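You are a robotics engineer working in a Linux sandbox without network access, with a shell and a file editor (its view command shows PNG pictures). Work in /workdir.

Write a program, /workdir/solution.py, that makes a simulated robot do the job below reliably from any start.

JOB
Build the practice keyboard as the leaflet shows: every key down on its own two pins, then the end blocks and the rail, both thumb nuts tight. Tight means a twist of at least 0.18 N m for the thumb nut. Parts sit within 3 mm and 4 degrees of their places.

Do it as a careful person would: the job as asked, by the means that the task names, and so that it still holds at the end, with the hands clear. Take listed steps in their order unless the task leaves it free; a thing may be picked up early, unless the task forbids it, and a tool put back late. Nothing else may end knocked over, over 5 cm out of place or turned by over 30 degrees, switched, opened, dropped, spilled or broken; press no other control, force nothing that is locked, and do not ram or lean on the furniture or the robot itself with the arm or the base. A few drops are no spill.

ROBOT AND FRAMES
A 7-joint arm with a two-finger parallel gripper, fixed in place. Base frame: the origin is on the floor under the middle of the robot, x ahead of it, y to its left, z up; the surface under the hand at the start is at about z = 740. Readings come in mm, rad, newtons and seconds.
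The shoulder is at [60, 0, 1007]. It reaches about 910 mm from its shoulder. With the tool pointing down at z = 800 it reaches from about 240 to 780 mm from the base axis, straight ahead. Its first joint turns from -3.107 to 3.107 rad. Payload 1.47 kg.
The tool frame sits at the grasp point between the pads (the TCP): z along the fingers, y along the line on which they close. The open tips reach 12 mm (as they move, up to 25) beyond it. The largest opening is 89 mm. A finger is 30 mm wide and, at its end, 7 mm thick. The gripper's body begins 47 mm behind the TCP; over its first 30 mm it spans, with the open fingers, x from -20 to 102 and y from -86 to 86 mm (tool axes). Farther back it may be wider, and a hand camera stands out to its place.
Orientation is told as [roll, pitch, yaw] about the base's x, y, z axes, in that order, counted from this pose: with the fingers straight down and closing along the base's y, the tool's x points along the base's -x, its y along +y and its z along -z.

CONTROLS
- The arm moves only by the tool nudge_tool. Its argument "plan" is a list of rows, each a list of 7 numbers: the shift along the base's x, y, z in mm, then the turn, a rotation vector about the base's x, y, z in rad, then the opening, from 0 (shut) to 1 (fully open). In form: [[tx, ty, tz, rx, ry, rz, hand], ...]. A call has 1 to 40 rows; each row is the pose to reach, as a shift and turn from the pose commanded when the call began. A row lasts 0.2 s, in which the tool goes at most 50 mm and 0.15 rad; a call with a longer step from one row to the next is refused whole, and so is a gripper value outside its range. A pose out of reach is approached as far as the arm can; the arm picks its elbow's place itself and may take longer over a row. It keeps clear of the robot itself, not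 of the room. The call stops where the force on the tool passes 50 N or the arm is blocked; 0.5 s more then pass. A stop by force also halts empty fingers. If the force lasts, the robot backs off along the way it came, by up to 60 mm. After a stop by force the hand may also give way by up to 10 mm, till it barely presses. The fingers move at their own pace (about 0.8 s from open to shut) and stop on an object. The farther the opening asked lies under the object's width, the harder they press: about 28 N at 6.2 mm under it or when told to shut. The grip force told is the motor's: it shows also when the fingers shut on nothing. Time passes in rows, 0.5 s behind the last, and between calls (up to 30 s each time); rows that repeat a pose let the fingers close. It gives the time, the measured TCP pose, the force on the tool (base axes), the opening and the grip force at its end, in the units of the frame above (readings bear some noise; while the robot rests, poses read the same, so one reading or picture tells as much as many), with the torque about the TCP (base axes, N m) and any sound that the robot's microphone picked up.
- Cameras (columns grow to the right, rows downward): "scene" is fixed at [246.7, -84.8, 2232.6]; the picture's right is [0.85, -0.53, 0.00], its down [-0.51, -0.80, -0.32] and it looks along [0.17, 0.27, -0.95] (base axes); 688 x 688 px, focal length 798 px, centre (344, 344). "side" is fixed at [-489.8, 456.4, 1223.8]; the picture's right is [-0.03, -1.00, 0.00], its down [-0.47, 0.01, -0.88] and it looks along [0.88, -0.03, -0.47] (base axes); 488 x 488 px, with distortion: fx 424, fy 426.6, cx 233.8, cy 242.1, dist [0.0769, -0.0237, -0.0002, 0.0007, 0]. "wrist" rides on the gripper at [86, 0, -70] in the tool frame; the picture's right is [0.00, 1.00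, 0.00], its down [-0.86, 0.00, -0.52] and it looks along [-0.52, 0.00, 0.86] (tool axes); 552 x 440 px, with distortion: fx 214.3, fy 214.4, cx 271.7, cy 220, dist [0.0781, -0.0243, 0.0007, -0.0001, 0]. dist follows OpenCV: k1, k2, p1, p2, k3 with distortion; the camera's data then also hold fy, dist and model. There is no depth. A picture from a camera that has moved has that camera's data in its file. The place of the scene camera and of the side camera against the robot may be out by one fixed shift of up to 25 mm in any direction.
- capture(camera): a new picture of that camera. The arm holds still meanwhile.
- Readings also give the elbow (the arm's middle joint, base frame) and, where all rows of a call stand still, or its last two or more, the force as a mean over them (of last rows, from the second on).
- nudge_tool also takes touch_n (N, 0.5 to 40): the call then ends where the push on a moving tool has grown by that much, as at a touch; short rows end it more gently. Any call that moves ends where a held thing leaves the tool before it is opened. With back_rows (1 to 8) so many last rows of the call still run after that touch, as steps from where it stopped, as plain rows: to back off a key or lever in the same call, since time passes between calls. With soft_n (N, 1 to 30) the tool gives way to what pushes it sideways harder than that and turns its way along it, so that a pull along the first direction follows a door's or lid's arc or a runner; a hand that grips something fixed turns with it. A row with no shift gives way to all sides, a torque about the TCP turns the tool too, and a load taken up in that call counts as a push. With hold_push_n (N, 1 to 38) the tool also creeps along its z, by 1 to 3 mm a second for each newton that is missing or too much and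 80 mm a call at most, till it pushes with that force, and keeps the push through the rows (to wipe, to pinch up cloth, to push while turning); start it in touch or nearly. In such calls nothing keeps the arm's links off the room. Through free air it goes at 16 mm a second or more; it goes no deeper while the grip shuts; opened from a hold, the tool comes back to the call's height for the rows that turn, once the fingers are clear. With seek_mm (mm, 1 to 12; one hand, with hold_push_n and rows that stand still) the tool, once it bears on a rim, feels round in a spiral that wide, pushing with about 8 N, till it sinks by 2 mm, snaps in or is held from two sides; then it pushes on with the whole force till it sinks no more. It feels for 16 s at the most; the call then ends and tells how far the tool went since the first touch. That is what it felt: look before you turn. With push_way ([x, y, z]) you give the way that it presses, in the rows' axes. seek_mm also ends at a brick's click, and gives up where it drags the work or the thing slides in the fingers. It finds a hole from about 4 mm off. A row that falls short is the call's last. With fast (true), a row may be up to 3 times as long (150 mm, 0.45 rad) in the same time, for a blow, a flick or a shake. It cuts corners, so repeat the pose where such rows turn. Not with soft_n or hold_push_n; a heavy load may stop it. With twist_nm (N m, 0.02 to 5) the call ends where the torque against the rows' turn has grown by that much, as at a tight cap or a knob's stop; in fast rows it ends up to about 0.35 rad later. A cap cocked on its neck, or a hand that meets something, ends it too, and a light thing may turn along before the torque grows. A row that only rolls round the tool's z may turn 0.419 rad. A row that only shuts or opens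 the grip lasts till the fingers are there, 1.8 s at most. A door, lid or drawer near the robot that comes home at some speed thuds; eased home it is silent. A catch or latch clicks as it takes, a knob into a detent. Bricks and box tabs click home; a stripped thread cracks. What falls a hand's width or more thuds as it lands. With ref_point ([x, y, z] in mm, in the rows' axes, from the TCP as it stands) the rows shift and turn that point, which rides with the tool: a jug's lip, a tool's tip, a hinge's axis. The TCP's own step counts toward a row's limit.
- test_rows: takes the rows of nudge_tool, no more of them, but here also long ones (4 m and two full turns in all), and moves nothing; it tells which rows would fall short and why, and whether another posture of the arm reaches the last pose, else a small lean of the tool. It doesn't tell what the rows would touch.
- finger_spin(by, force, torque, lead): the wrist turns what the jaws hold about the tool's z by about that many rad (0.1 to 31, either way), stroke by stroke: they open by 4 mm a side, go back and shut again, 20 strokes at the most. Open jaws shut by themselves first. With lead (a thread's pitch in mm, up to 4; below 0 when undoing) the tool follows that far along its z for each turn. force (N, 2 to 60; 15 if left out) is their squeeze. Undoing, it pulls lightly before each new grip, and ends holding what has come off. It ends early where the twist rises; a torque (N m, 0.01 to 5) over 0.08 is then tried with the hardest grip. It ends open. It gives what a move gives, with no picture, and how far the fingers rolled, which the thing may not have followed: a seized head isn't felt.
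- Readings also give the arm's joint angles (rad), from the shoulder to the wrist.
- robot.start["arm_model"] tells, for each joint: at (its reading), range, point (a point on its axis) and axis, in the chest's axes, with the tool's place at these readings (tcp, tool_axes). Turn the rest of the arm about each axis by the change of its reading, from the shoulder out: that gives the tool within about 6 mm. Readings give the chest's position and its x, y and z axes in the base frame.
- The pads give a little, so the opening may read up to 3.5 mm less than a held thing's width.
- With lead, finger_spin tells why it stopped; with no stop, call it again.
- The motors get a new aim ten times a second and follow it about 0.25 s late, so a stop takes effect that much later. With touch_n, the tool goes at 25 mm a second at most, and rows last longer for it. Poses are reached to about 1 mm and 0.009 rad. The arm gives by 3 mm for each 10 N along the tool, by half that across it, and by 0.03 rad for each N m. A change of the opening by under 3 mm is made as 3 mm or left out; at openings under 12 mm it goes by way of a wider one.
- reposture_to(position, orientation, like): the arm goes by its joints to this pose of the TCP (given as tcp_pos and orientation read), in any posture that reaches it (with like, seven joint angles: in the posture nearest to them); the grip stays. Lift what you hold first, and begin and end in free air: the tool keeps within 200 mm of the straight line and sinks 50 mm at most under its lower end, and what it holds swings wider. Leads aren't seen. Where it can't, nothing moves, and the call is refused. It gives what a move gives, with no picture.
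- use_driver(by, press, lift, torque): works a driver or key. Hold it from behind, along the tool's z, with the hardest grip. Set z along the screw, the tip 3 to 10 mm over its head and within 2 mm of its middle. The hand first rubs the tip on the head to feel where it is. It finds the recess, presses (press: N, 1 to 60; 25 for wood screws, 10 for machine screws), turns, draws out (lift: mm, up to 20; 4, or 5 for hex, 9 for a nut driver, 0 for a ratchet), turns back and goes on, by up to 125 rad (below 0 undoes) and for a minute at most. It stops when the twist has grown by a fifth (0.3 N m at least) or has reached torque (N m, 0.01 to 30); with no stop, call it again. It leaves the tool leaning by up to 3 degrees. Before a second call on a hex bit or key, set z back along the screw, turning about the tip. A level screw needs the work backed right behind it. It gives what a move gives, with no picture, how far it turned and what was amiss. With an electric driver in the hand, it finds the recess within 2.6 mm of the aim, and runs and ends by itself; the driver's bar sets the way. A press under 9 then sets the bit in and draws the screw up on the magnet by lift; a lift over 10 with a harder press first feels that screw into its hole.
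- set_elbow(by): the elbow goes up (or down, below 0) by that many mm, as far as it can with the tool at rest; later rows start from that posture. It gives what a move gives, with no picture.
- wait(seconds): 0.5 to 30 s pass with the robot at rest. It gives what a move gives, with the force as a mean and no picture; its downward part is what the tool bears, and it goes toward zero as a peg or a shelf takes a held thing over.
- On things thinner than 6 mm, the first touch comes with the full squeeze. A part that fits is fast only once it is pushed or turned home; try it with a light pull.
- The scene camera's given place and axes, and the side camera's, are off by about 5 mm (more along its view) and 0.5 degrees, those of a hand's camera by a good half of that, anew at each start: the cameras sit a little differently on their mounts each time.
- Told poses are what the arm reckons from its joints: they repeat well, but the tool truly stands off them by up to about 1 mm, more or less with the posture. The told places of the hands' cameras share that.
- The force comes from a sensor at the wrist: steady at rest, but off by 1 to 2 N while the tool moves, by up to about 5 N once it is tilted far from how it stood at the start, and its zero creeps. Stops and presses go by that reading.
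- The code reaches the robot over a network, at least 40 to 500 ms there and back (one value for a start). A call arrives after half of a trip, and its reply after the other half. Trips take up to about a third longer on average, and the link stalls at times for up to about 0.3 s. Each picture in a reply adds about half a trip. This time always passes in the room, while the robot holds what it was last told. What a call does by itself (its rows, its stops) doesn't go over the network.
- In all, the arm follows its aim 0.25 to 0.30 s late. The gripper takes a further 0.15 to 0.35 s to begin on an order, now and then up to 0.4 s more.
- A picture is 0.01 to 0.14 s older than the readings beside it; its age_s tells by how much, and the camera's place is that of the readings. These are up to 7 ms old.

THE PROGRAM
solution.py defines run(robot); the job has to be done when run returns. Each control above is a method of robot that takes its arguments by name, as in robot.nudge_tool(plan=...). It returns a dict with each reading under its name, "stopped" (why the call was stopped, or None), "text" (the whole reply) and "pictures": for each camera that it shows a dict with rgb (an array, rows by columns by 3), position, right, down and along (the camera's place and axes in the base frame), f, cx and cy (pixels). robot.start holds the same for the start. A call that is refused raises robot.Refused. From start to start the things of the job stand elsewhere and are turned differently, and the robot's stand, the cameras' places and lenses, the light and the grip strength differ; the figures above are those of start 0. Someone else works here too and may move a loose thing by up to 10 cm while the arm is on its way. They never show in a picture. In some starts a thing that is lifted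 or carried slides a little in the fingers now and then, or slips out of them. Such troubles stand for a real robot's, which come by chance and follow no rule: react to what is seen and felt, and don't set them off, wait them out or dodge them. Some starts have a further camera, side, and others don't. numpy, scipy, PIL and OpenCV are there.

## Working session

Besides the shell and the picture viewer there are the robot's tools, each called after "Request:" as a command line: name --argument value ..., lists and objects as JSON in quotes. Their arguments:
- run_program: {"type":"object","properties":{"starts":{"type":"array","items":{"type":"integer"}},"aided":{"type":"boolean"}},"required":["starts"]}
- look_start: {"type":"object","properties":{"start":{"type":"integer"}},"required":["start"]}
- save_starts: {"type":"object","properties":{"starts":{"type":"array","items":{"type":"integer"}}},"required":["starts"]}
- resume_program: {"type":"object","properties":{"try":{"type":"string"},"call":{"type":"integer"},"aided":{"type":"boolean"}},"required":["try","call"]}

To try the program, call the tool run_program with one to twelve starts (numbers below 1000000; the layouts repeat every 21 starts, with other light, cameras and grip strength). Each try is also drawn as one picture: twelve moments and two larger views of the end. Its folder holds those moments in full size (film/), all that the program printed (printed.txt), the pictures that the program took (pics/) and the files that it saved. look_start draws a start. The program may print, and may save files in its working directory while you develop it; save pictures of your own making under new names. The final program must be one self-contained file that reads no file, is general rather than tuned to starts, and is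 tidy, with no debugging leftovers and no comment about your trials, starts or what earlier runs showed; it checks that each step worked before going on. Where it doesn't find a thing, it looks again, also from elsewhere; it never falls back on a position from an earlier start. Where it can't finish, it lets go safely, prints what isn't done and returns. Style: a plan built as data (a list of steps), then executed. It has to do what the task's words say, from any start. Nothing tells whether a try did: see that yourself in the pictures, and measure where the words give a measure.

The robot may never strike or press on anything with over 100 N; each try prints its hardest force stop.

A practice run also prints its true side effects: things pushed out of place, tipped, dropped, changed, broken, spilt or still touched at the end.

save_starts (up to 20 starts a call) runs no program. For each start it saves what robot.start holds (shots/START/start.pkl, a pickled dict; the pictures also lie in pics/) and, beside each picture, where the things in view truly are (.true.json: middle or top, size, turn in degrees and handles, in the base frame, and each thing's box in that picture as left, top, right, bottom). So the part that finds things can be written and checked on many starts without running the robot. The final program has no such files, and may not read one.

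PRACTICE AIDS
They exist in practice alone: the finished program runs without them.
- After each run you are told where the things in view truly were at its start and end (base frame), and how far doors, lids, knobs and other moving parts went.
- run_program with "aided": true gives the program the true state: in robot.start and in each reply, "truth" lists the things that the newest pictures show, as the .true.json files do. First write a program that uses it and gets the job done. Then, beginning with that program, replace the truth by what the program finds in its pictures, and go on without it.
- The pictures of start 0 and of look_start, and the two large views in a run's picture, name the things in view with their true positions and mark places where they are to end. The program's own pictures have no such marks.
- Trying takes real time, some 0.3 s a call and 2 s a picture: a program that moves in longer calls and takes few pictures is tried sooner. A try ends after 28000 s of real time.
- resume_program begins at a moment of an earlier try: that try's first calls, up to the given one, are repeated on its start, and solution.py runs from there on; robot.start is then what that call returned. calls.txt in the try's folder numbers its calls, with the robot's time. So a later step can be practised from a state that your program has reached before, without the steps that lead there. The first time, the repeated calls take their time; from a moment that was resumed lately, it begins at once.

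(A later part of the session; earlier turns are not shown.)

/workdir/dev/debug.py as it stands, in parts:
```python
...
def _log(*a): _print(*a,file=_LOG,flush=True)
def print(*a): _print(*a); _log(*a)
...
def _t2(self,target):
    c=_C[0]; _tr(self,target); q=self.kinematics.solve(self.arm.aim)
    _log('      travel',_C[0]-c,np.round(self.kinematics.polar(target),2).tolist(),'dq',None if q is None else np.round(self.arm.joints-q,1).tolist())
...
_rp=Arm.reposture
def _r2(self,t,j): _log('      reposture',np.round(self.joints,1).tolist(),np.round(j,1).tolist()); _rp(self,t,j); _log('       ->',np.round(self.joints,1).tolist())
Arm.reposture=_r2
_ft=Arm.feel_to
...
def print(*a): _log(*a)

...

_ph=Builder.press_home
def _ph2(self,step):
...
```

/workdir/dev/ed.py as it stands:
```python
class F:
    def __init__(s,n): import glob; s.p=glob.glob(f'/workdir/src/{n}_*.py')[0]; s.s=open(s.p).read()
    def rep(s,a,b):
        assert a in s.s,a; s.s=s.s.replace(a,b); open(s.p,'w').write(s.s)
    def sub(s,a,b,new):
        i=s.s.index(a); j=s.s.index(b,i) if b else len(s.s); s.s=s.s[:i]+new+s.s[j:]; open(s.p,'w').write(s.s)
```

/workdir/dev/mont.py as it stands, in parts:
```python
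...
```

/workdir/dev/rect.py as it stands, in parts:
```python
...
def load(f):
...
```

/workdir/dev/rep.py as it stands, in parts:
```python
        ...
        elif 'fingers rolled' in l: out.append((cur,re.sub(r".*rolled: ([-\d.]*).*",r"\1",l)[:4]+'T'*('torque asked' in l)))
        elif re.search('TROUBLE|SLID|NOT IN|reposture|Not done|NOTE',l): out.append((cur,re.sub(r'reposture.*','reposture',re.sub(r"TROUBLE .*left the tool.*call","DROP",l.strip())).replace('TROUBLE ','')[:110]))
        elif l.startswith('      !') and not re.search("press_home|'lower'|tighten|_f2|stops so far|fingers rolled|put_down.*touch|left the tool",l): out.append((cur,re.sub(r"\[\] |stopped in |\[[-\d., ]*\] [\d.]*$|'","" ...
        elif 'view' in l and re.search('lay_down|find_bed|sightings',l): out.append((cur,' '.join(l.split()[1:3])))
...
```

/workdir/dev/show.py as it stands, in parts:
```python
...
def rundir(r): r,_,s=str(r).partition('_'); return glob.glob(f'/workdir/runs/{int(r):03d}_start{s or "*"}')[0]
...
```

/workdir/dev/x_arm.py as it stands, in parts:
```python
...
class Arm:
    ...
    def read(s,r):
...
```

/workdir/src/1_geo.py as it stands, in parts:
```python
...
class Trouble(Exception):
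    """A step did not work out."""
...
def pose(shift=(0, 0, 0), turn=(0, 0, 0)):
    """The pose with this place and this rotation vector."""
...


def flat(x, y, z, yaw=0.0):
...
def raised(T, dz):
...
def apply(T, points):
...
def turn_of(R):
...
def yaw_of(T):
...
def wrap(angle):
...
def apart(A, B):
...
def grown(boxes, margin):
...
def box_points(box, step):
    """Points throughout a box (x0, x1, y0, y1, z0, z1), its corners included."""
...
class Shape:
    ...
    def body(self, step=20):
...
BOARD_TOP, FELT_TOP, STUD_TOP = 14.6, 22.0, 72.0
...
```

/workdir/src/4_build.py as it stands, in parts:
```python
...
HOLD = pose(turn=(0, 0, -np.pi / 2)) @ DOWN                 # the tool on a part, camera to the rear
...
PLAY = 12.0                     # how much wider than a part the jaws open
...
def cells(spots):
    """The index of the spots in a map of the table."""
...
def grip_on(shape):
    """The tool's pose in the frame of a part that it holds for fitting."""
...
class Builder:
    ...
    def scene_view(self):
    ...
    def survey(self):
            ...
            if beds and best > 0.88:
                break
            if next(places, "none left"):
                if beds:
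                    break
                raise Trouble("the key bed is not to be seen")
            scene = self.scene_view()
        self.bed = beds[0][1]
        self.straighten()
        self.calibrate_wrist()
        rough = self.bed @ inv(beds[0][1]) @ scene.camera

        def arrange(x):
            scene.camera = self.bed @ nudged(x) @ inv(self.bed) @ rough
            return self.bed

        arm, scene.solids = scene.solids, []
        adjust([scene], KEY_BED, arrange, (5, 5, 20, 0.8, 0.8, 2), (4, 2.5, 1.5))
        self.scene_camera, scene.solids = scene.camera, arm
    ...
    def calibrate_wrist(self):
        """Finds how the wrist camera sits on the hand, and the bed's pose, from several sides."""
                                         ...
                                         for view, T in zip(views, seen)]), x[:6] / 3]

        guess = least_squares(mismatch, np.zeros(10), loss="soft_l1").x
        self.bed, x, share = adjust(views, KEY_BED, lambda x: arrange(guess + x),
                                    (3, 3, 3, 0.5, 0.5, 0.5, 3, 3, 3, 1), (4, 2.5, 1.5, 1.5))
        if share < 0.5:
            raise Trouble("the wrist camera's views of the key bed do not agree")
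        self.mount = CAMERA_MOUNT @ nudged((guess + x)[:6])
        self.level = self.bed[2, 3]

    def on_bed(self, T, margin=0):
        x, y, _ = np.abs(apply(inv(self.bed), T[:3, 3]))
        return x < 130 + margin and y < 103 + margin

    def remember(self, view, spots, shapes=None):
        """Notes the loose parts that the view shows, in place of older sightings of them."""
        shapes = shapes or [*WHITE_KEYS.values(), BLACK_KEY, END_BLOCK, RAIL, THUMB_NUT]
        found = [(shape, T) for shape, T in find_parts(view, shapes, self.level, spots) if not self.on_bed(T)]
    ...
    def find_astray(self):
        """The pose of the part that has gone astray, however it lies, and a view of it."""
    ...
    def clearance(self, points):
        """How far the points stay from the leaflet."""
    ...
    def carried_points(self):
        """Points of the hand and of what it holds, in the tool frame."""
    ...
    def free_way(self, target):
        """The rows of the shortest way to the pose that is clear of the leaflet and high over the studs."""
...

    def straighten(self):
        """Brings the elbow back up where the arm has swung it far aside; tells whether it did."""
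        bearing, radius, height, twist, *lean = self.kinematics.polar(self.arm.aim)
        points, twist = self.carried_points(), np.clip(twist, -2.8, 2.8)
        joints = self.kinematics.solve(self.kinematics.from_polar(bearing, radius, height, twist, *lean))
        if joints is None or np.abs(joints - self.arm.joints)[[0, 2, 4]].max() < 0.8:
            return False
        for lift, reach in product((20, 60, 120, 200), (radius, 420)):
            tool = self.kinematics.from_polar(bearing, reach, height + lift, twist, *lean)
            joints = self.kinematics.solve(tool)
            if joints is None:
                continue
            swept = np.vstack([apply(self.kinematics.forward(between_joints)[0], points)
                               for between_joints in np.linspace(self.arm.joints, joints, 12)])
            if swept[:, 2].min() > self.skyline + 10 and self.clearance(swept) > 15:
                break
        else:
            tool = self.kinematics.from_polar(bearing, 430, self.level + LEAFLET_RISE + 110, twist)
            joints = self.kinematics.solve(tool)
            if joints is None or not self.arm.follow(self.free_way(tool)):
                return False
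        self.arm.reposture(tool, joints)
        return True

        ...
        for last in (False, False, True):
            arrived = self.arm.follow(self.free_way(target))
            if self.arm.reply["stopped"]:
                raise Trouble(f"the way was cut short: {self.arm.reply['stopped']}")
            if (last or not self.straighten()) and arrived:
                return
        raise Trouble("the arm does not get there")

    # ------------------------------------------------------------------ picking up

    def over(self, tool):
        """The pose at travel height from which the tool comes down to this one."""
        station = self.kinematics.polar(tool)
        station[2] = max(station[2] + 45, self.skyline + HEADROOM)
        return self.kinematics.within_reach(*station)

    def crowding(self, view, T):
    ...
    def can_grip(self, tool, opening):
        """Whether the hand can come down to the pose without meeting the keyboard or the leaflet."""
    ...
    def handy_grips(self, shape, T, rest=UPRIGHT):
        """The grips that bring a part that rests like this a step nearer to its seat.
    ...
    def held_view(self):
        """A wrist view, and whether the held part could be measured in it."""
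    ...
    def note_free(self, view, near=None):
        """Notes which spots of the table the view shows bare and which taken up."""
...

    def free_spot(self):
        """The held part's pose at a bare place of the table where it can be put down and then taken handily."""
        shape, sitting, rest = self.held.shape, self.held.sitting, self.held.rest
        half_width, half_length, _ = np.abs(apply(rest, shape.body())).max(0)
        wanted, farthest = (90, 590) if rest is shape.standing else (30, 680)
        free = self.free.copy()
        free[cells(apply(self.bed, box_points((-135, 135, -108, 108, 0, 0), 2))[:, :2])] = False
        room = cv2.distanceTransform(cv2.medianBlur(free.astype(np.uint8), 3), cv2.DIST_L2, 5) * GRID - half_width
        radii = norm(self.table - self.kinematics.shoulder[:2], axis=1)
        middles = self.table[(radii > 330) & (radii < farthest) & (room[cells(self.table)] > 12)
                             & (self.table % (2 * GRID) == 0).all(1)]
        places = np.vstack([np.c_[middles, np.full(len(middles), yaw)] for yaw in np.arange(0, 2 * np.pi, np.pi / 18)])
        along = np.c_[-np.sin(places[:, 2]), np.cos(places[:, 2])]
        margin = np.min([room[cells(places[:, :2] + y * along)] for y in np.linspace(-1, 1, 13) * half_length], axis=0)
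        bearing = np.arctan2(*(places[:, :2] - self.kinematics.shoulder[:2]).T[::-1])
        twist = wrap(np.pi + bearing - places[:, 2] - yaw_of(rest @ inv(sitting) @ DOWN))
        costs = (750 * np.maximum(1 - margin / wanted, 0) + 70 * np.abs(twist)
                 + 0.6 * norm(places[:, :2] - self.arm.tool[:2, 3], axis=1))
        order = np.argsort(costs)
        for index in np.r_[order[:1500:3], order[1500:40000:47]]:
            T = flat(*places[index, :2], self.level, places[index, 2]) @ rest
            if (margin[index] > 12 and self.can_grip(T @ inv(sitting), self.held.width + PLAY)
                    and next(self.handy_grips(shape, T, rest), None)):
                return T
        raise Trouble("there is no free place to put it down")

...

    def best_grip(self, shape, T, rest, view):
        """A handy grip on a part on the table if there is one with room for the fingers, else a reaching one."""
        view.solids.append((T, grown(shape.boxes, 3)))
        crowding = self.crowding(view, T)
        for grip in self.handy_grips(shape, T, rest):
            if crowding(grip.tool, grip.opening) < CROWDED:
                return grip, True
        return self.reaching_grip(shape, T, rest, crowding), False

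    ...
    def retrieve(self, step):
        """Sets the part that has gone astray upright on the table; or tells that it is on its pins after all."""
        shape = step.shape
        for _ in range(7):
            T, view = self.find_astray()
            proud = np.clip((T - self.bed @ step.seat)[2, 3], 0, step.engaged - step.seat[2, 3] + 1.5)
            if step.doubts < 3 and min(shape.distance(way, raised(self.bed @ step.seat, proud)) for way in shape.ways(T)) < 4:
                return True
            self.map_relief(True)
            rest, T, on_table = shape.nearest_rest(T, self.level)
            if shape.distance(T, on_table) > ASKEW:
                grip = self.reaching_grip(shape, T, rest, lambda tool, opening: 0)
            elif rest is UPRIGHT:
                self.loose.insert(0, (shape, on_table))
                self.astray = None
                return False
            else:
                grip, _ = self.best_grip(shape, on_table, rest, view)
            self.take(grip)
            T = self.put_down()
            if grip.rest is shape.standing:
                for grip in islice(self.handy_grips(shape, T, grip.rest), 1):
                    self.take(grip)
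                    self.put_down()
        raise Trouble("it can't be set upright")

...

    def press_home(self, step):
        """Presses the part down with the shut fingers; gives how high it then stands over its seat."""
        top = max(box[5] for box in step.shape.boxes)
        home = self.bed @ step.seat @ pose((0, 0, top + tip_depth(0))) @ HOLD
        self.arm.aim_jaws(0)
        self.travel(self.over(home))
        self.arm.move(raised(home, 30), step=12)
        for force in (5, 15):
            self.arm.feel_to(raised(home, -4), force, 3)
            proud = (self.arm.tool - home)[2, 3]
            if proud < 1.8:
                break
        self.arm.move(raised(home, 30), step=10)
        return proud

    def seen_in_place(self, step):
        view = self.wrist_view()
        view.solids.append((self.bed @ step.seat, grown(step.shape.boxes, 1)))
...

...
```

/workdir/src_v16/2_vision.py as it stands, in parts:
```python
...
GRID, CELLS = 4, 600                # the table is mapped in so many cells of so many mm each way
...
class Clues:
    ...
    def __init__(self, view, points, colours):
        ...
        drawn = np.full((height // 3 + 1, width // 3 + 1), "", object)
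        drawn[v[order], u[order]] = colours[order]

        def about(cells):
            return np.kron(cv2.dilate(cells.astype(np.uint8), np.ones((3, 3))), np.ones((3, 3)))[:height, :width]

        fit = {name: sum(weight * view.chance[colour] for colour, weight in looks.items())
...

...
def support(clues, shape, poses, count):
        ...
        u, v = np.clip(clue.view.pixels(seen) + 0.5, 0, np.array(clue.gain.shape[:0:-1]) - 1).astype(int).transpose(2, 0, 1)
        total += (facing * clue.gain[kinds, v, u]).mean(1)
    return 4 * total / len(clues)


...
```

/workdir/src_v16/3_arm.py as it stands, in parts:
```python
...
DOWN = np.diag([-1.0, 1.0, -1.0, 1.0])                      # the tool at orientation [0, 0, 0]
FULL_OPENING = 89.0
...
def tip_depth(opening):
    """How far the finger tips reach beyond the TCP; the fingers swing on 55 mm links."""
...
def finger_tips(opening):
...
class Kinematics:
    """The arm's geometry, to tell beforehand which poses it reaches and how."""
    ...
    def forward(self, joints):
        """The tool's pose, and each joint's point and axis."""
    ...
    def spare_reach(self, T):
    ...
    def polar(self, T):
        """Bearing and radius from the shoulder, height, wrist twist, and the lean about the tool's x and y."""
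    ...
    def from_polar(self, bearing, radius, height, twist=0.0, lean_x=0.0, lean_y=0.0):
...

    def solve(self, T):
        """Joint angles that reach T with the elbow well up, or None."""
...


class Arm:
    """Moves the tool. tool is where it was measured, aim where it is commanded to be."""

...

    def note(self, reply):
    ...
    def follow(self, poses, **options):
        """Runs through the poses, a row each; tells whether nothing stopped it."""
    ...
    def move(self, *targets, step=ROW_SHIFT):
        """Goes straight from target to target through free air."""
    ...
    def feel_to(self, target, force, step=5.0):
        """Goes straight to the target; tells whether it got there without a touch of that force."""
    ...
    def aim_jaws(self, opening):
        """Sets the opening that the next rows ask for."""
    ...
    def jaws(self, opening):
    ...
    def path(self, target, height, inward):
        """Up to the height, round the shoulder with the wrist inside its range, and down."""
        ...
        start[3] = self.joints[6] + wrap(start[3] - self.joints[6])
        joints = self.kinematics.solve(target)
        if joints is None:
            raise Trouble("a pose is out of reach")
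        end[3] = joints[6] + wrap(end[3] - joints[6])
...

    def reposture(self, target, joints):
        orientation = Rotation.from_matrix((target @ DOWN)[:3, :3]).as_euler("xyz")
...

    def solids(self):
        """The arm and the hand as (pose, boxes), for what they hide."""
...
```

```bash
cd /workdir && cut -c1-330 runs/019_start17/log.txt; cat > /tmp/t3.py <<'EOF'
import sys; sys.path.insert(0,'/workdir/dev')
from show import *
st=pickle.load(open(rundir('18_13')+'/state313.pkl','rb')); K=Kinematics.__new__(Kinematics); K.__dict__.update(st['kinematics'])
print(K.points.round(),K.axes.round(2),K.zero.round(2))
for r in (440,455,470,485,520):
  for z in (810,874):
    print(r,z,''.join('.' if K.solve(K.from_polar(-0.1,r,z,tw)) is not None else 'X' for tw in np.arange(3.0,3.29,0.01)))
EOF
python3 /tmp/t3.py
```

```text
      ! 40.4 call 17 ['run']  ['taken'] [ 286.7 -430.9  859.3] [-0.1, 0.0, 0.0] 88.8
limits [[-3.05, 3.05], [-2.02, 2.06], [-3.05, 3.05], [-0.05, 3.16], [-3.05, 3.05], [-1.66, 3.11], [-3.05, 3.05]]
want [0.1, 0.050000000000000044, 0.2, 1.9, -2.5, 0.0, 2.3]
  ok [-0.3, 0.3, 0.0, 1.8, -1.4, 0.6, 2.4]
  ok [-0.1, 0.2, 0.1, 1.9, -1.9, 0.3, 2.4]
  ok [-0.0, 0.1, 0.3, 1.9, -2.5, 0.0, 2.3]
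 at [0.37, 622.44, 1095.3, -0.12, -0.22, 1.17]
 back [0.2, 0.0, 0.0, 1.9, -2.3, -0.0, 2.1]
  ok [-0.0, 0.0, 0.3, 1.9, -2.3, -0.0, 2.1]
want [-1.5, 0.050000000000000044, 2.1, 1.7, -0.3, 1.6, 0.3]
  ok [0.1, 0.0, 0.3, 1.8, -1.8, 0.4, 1.6]
  ok [-0.7, 0.0, 1.1, 1.8, -1.3, 0.8, 1.2]
  ok [-1.1, 0.1, 1.7, 1.7, -0.8, 1.2, 0.8]
  ok [-1.4, 0.1, 2.0, 1.7, -0.3, 1.6, 0.3]
 at [0.43, 443.94, 1095.6, 0.1, -0.28, -0.05]
 back [0.6, -0.0, -0.0, 1.6, -0.3, 1.6, 0.2]
  ok [0.5, -0.0, 0.0, 1.6, -0.3, 1.6, 0.3]
want [-0.4, 0.050000000000000044, -0.3, 1.0, -3.0, -1.7, 2.7]
  ok [0.4, -0.0, -0.1, 1.5, -0.9, 0.8, 0.9]
  ok [0.2, 0.0, -0.2, 1.3, -1.7, -0.0, 1.5]
  ok [0.0, 0.0, -0.4, 1.2, -2.3, -0.9, 2.1]
  ok [-0.5, -0.6, -0.1, 1.8, 0.0, 1.5, -0.4]
 at [-0.59, 349.8, 1279.4, -0.38, -0.07, 0.41]
 back [-0.7, -0.5, -0.0, 1.7, 0.1, 1.6, -0.4]
  ok [-0.6, -0.5, -0.0, 1.7, 0.1, 1.6, -0.4]
[[  60.    0. 1007.]
 [  60.    0. 1007.]
 [ 104.  194. 1222.]
 [ 144.  166. 1240.]
 [ 396.  -73. 1293.]
 [ 396.  -73. 1293.]
 [ 444. -133. 1196.]] [[ 0.    0.    1.  ]
 [ 0.98 -0.22  0.  ]
 [ 0.15  0.66  0.74]
 [ 0.62  0.52 -0.59]
 [ 0.63 -0.78 -0.03]
 [ 0.78  0.63 -0.  ]
 [-0.    0.   -1.  ]] [-1.79 -0.75  1.06  2.03  0.63  1.54  2.25]
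440 810 ..............................
440 874 ...XXXXXXXXXXXXXXXXXXXXXXXX...
455 810 ..............................
455 874 ........XXXXXXXXXXXXX.........
470 810 ..............................
470 874 ..............XX..............
485 810 ..............................
485 874 ..............................
520 810 ..............................
520 874 ..............................
```

```bash
cd /workdir && cat > /tmp/e.py <<'EOF'
import sys; sys.path.insert(0,'/workdir/dev')
from ed import F
f=F(3)
f.sub('''    def solve(self, T):''','''class Arm:''','''    def closer(self, joints, T, mobility, rows=6):
        """One step from these joint angles towards the pose (with rows=3, its place only), and the miss before it."""
        tool, points, axes = self.forward(joints)
        low, high = self.limits[:, 0] + 0.07, self.limits[:, 1] - 0.07
        miss = np.r_[(T - tool)[:3, 3] / 300, turn_of(T @ inv(tool))][:rows]
        mobility = mobility * np.where((joints <= low) | (joints >= high), 0.02, 1)
        rates = np.vstack([np.cross(axes, tool[:3, 3] - points).T / 300, axes.T])[:rows] * mobility
        step = mobility * (rates.T @ np.linalg.solve(rates @ rates.T + 1e-5 * np.eye(rows), miss))
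        return np.clip(joints + step * 0.4 / max(np.abs(step).max(), 0.4), low, high), np.abs(miss).max()

    def solve(self, T, last=0.0):
        """Joint angles that reach T with the elbow well up, or None.

        The last joint has a gap in its range. There it keeps to the side of the angle last, and
        the elbow swings aside to make up for what is missing.
        """
        if self.spare_reach(T) < 7:
            return None
        bearing, _, _, twist, _, _ = self.polar(T)
        other = twist - np.sign(twist) * 2 * np.pi
        twists = [other, twist] if abs(twist) > 3.05 and last * twist < 0 else [twist, other][:1 + (abs(twist) > 2.4)]
        for twist, swing in product(twists, (0, 1)[:1 + (abs(twist) > 2.8)]):
            swing *= np.sign(twist)
            joints = np.array([bearing + swing, 0.4, -swing, 1.5, 0, 1.1, np.clip(twist, -2.98, 2.98)])
            for _ in range(50):
                joints, miss = self.closer(joints, T, np.array([1, 1, 0.15, 1, 1, 1, 1]))
                if miss < 1e-3:
                    break
            if miss < 1e-3 and abs(joints[2] + swing) < 0.9 and abs(joints[1] * np.sin(joints[2])) < 0.7:
                return joints
        return None

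    def postures(self, start, end):
        """Joint angles by which the arm gets from one posture to another while the TCP stays about the latter's."""
        goal, postures = self.forward(end)[0], []
        for joints in np.linspace(start, end, int(np.abs(end - start).max() / 0.9) + 2)[1:]:
            for _ in range(8):
                joints, _ = self.closer(joints, goal, np.array([1, 1, 1, 1, 0.1, 0.1, 0.1]), 3)
            postures.append(joints)
        return postures


''')
f.rep("joints = self.kinematics.solve(target)\n        if joints is None:\n            raise Trouble(\"a pose","joints = self.kinematics.solve(target, self.joints[6])\n        if joints is None:\n            raise Trouble(\"a pose")
f.sub('''    def reposture(self''','''    def solids''','''    def reposture(self, joints):
        """Goes to about these joint angles; tells whether it did."""
        tool = self.kinematics.forward(joints)[0]
        orientation = Rotation.from_matrix((tool @ DOWN)[:3, :3]).as_euler("xyz")
        try:
            self.note(self.robot.reposture_to(position=tool[:3, 3].tolist(), orientation=orientation.tolist(),
                                              like=joints.tolist()))
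        except self.robot.Refused:
            return False
        return not self.reply["stopped"]

''')
f=F(4)
f.sub('''    def straighten(self):''','''    # ------------------------------------------------------------------ picking up''','''    def twisted(self):
        """Whether the arm has swung its elbow far aside or turned its wrist over."""
        joints = self.kinematics.solve(self.arm.aim, self.arm.joints[6])
        if joints is None:
            return False
        shoulder, _, upper_arm, _, forearm, _, _ = np.abs(joints - self.arm.joints)
        return max(shoulder, upper_arm, forearm * (abs(joints[5]) > 0.3)) > 0.8

    def straighten(self, tool):
        """Brings the arm into its usual posture, as little above the pose as leaves it room for that."""
        bearing, radius, height, twist, *lean = self.kinematics.polar(tool)
        points = self.carried_points()
        for lift, reach in product((20, 60, 120, 200, 300), (radius, 480)):
            joints = self.kinematics.solve(self.kinematics.from_polar(bearing, reach, height + lift, twist, *lean),
                                           self.arm.joints[6])
            if joints is None:
                continue
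            postures = self.kinematics.postures(self.arm.joints, joints)
            swept = [apply(self.kinematics.forward(posture)[0], points)
                     for a, b in zip([self.arm.joints] + postures, postures) for posture in np.linspace(a, b, 7)]
            lowest, nearest = min(self.skyline + 10, swept[0][:, 2].min() - 2), min(15, self.clearance(swept[0]) - 2)
            if np.min(swept, (0, 1))[2] > lowest and self.clearance(np.vstack(swept)) > nearest:
                if all(self.arm.reposture(posture) for posture in postures):
                    return

    def travel(self, target):
        """Takes the tool, and what it holds, to the pose."""
        for attempt in range(5):
            arrived = self.arm.follow(self.free_way(target))
            if self.arm.reply["stopped"]:
                raise Trouble(f"the way was cut short: {self.arm.reply['stopped']}")
            if arrived and (attempt > 1 or not self.twisted()):
                return
            self.straighten(target if apart(target, self.arm.aim) < 60 else self.arm.aim)
        raise Trouble("the arm does not get there")

''')
f.rep('''        self.straighten()
        self.calibrate_wrist()
''','''        if self.twisted():
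            self.straighten(self.arm.aim)
        self.calibrate_wrist()
''')
f.rep('''        self.level = self.bed[2, 3]

    def on_bed''','''        self.level = self.bed[2, 3]
        # The pictures tell least about how far back along the fingers the camera sits; a touch tells that.
        error = self.touch(self.bed @ pose((0, 30, BOARD_TOP)))
        if abs(error) > 6:
            raise Trouble("the key bed is not felt where it is seen")
        self.mount = pose((0, 0, -error)) @ self.mount
        self.bed, self.level = raised(self.bed, error), self.level + error

    def on_bed''')
f.sub('''    def press_home(self, step):''','''    def seen_in_place''','''    def touch(self, surface, forces=(5,)):
        """Presses on a level surface with the shut fingers, harder while it stands proud; gives by how much it does."""
        tool = surface @ pose((0, 0, tip_depth(0))) @ HOLD
        self.arm.aim_jaws(0)
        self.travel(self.over(tool))
        self.arm.move(raised(tool, 30), step=12)
        for force in forces:
            self.arm.feel_to(raised(tool, -7), force, 3)
            proud = (self.arm.tool - tool)[2, 3]
            if proud < 1.5:
                break
        self.arm.move(raised(tool, 30), self.over(tool), step=20)
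        return proud

    def press_home(self, step):
        """Presses the part down; gives how high it then stands over its seat."""
        return self.touch(self.bed @ step.seat @ pose((0, 0, max(box[5] for box in step.shape.boxes))), (5, 15))

''')
# put down
f.sub('''    def free_spot(self):''','''    def best_grip''','''    def setting_down(self, T):
        """The tool's pose for letting go of the held part at T, with the fingers clear of the table."""
        tool = T @ inv(self.held.sitting)
        tips = apply(tool, np.vstack([finger_tips(self.held.width), finger_tips(self.held.width + PLAY)]))
        return raised(tool, max(0, self.level + 2.5 - tips[:, 2].min()))

    def room(self, places):
        """How much bare table there is round the held part at each of the places (x, y, yaw)."""
        half_width, half_length, _ = np.abs(apply(self.held.rest, self.held.shape.body())).max(0)
        free = self.free.copy()
        free[cells(apply(self.bed, box_points((-135, 135, -108, 108, 0, 0), 2))[:, :2])] = False
        room = cv2.distanceTransform(cv2.medianBlur(free.astype(np.uint8), 3), cv2.DIST_L2, 5) * GRID - half_width
        along = np.c_[-np.sin(places[:, 2]), np.cos(places[:, 2])]
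        return np.min([room[cells(places[:, :2] + y * along)] for y in np.linspace(-1, 1, 13) * half_length], axis=0)

    def free_place(self):
        """A bare place (x, y, yaw) for the held part, if possible one from which it can be taken handily."""
        shape, rest = self.held.shape, self.held.rest
        wanted, farthest = (90, 590) if rest is shape.standing else (30, 680)
        radii = norm(self.table - self.kinematics.shoulder[:2], axis=1)
        middles = self.table[(radii > 330) & (radii < farthest) & self.free[cells(self.table)]
                             & (self.table % (2 * GRID) == 0).all(1)]
        places = np.vstack([np.c_[middles, np.full(len(middles), yaw)] for yaw in np.arange(0, 2 * np.pi, np.pi / 18)])
        room = self.room(places)
        places, room = places[room > 12], room[room > 12]
        bearing = np.arctan2(*(places[:, :2] - self.kinematics.shoulder[:2]).T[::-1])
        hand = rest @ inv(self.held.sitting) @ DOWN
        twist = np.abs(wrap(np.pi + bearing - places[:, 2] - yaw_of(hand)))
        easiest = 0.7 if hand[2, 0] < -0.4 else 0           # leaning straight outwards would stretch the wrist
        order = np.argsort(750 * np.maximum(1 - room / wanted, 0) + 70 * np.abs(twist - easiest)
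                           + 0.6 * norm(places[:, :2] - self.arm.tool[:2, 3], axis=1))
        for handy, (x, y, yaw) in product((True, False), places[np.r_[order[:1500:3], order[1500:40000:47]]]):
            T = flat(x, y, self.level, yaw) @ rest
            if (self.can_grip(self.setting_down(T), self.held.width + PLAY)
                    and (not handy or next(self.handy_grips(shape, T, rest), None))):
                return x, y, yaw
        raise Trouble("there is no free place to put it down")

    def put_down(self):
        """Puts the held part down on a bare place of the table; gives its pose there."""
        shape = self.held.shape
        scene = self.scene_view()
        scene.solids.append((self.arm.tool @ self.held.sitting, grown(shape.boxes, 12)))
        self.note_free(scene)
        for _ in range(8):
            x, y, yaw = self.free_place()
            spot = flat(x, y, self.level, yaw) @ self.held.rest
            self.travel(self.over(self.setting_down(spot)))
            view, _ = self.held_view()
            view.solids.append((view.tool @ self.held.sitting, grown(shape.boxes, 10)))
            self.note_free(view, spot)
            tool = self.setting_down(spot)
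            if self.room(np.array([(x, y, yaw)]))[0] < 10 or not self.can_grip(tool, self.held.width + PLAY):
                continue
            self.arm.move(self.over(tool), step=25)
            if self.arm.feel_to(raised(tool, 25), 4):
                self.arm.feel_to(raised(tool, -6), 4, 1.5)
            down = (self.arm.tool - tool)[2, 3] < 11
            if down:
                self.arm.jaws(self.arm.opening + PLAY)
                self.held, self.astray = None, (shape, spot)
            self.arm.move(raised(self.arm.aim, 25), self.over(tool), step=15)
            if down:
                return spot
            self.free[cells(apply(spot, shape.body(2))[:, :2])] = False
        raise Trouble("it can't be put down")

''')
f.rep('''        shape = step.shape
        for _ in range(7):
            T, view = self.find_astray()
''','''        shape = step.shape
        if step.doubts < 3 and self.on_bed(self.astray[1]):
            self.arm.aim_jaws(FULL_OPENING)
            self.travel(self.over(self.bed @ step.seat @ grip_on(shape)))
            if self.seen_in_place(step):
                self.astray = shape, self.bed @ step.seat
                return True
        for _ in range(7):
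            T, view = self.find_astray()
''')
f=F(2)
f.rep('''        drawn[v[order], u[order]] = colours[order]
''','''        drawn[v[order], u[order]] = colours[order]
        depth = np.full(drawn.shape, 1e4, np.float32)
        depth[v[order], u[order]] = seen[order, 2]
        self.depth = np.kron(cv2.medianBlur(depth, 3), np.ones((3, 3), np.float32))[:height, :width]
''')
f.rep('''        total += (facing * clue.gain[kinds, v, u]).mean(1)''','''        total += (facing * (seen[..., 2] < clue.depth[v, u] + 6) * clue.gain[kinds, v, u]).mean(1)''')
s=open('/workdir/dev/debug.py').read()
i=s.index('def _r2'); j=s.index('Arm.reposture=_r2')
s=s[:i]+"def _r2(self,j):\n    q=self.joints; r=_rp(self,j); _log('      reposture'+('' if r else ' NOTE REFUSED'),np.round(q,1).tolist(),np.round(j,1).tolist(),np.round(self.joints,1).tolist()); return r\n"+s[j:]
s=s.replace("q=self.kinematics.solve(self.arm.aim)","q=self.kinematics.solve(self.arm.aim,self.arm.joints[6])")
s=s.replace("_ph=Builder.press_home","_tc=Builder.touch\ndef _tc2(self,s,*a):\n    p=_tc(self,s,*a)\n    if not a: _log('      NOTE touch error',round(p,1),'level',round(self.level,1))\n    return p\nBuilder.touch=_tc2\n_ph=Builder.press_home")
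open('/workdir/dev/debug.py','w').write(s)
s=open('/workdir/dev/rep.py').read()
s=s.replace("press_home|'lower'","press_home|'touch'|'lower'").replace("r'reposture.*','reposture'","r'reposture \\[.*','rp'")
open('/workdir/dev/rep.py','w').write(s)
EOF
python3 /tmp/e.py; sed -i 's/for r in (440,455,470,485,520)/for r in (330,360,400,440,470,520,620)/' /tmp/t3.py; cat >> /tmp/t3.py <<'EOF'
import time
for r in (330,400,440,480): print(r,K.solve(K.from_polar(-0.1,r,860,3.14),1).round(2),K.solve(K.from_polar(-0.1,r,860,3.14),-1).round(2))
for q in ([1.9,-1.4,-2.0,1.1,-1.8,0.5,0.9],[0.1,0.4,0.2,2.0,-2.5,0.0,2.3],[-1.5,0.4,2.1,1.8,-0.3,1.6,0.3],[-0.4,0.4,-0.3,1.1,-3.0,-1.7,2.7]):
    q=np.array(q); T=K.forward(q)[0]; j=K.solve(raised(T,20)); print(K.polar(T).round(2),j)
    if j is not None:
        for p in K.postures(q,j): print('   ',p.round(1),K.polar(K.forward(p)[0]).round(2))
EOF
python3 /tmp/t3.py | tail -n +15
```

```text
330 874 ..............................
360 810 ..........XXXXXXXXXX..........
360 874 ..............................
400 810 ..............................
400 874 ............XXXXXX............
440 810 ..............................
440 874 ..............................
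470 810 ..............................
470 874 ..............................
520 810 ..............................
520 874 ..............................
620 810 ..............................
620 874 ..............................
330 [-0.53 -0.33  0.44  2.68  0.2   0.77  2.98] [ 0.34 -0.34 -0.45  2.68 -0.21  0.77 -2.98]Traceback (most recent call last):
  File "/tmp/t3.py", line 9, in <module>
    for r in (330,400,440,480): print(r,K.solve(K.from_polar(-0.1,r,860,3.14),1).round(2),K.solve(K.from_polar(-0.1,r,860,3.14),-1).round(2))
                                        ^^^^^^^^^^^^^^^^^^^^^^^^^^^^^^^^^^^^^^^^^^^^^^
AttributeError: 'NoneType' object has no attribute 'round'
```

```bash
cd /workdir && wc -l src/*.py dev/*.py && cat /tmp/t3.py
```

```text
   327 src/1_geo.py
   442 src/2_vision.py
   238 src/3_arm.py
   960 src/4_build.py
     9 dev/build.py
    39 dev/colors.py
   115 dev/debug.py
     6 dev/ed.py
    23 dev/find.py
    46 dev/fit_bed.py
    46 dev/fit_parts.py
    21 dev/fit_pins.py
    11 dev/mont.py
     2 dev/nospin.py
    15 dev/rect.py
    19 dev/rep.py
    12 dev/resume.py
    22 dev/show.py
    33 dev/t_detect.py
    36 dev/t_far.py
     9 dev/truth.py
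     8 dev/x_an.py
    60 dev/x_arm.py
    18 dev/x_post.py
    24 dev/x_probe.py
     7 dev/x_rep.py
    16 dev/x_servo.py
    28 dev/x_topple.py
    41 dev/x_vis.py
  2633 total
import sys; sys.path.insert(0,'/workdir/dev')
from show import *
st=pickle.load(open(rundir('18_13')+'/state313.pkl','rb')); K=Kinematics.__new__(Kinematics); K.__dict__.update(st['kinematics'])
print(K.points.round(),K.axes.round(2),K.zero.round(2))
for r in (330,360,400,440,470,520,620):
  for z in (810,874):
    print(r,z,''.join('.' if K.solve(K.from_polar(-0.1,r,z,tw)) is not None else 'X' for tw in np.arange(3.0,3.29,0.01)))
import time
for r in (330,400,440,480): print(r,K.solve(K.from_polar(-0.1,r,860,3.14),1).round(2),K.solve(K.from_polar(-0.1,r,860,3.14),-1).round(2))
for q in ([1.9,-1.4,-2.0,1.1,-1.8,0.5,0.9],[0.1,0.4,0.2,2.0,-2.5,0.0,2.3],[-1.5,0.4,2.1,1.8,-0.3,1.6,0.3],[-0.4,0.4,-0.3,1.1,-3.0,-1.7,2.7]):
    q=np.array(q); T=K.forward(q)[0]; j=K.solve(raised(T,20)); print(K.polar(T).round(2),j)
    if j is not None:
        for p in K.postures(q,j): print('   ',p.round(1),K.polar(K.forward(p)[0]).round(2))
```

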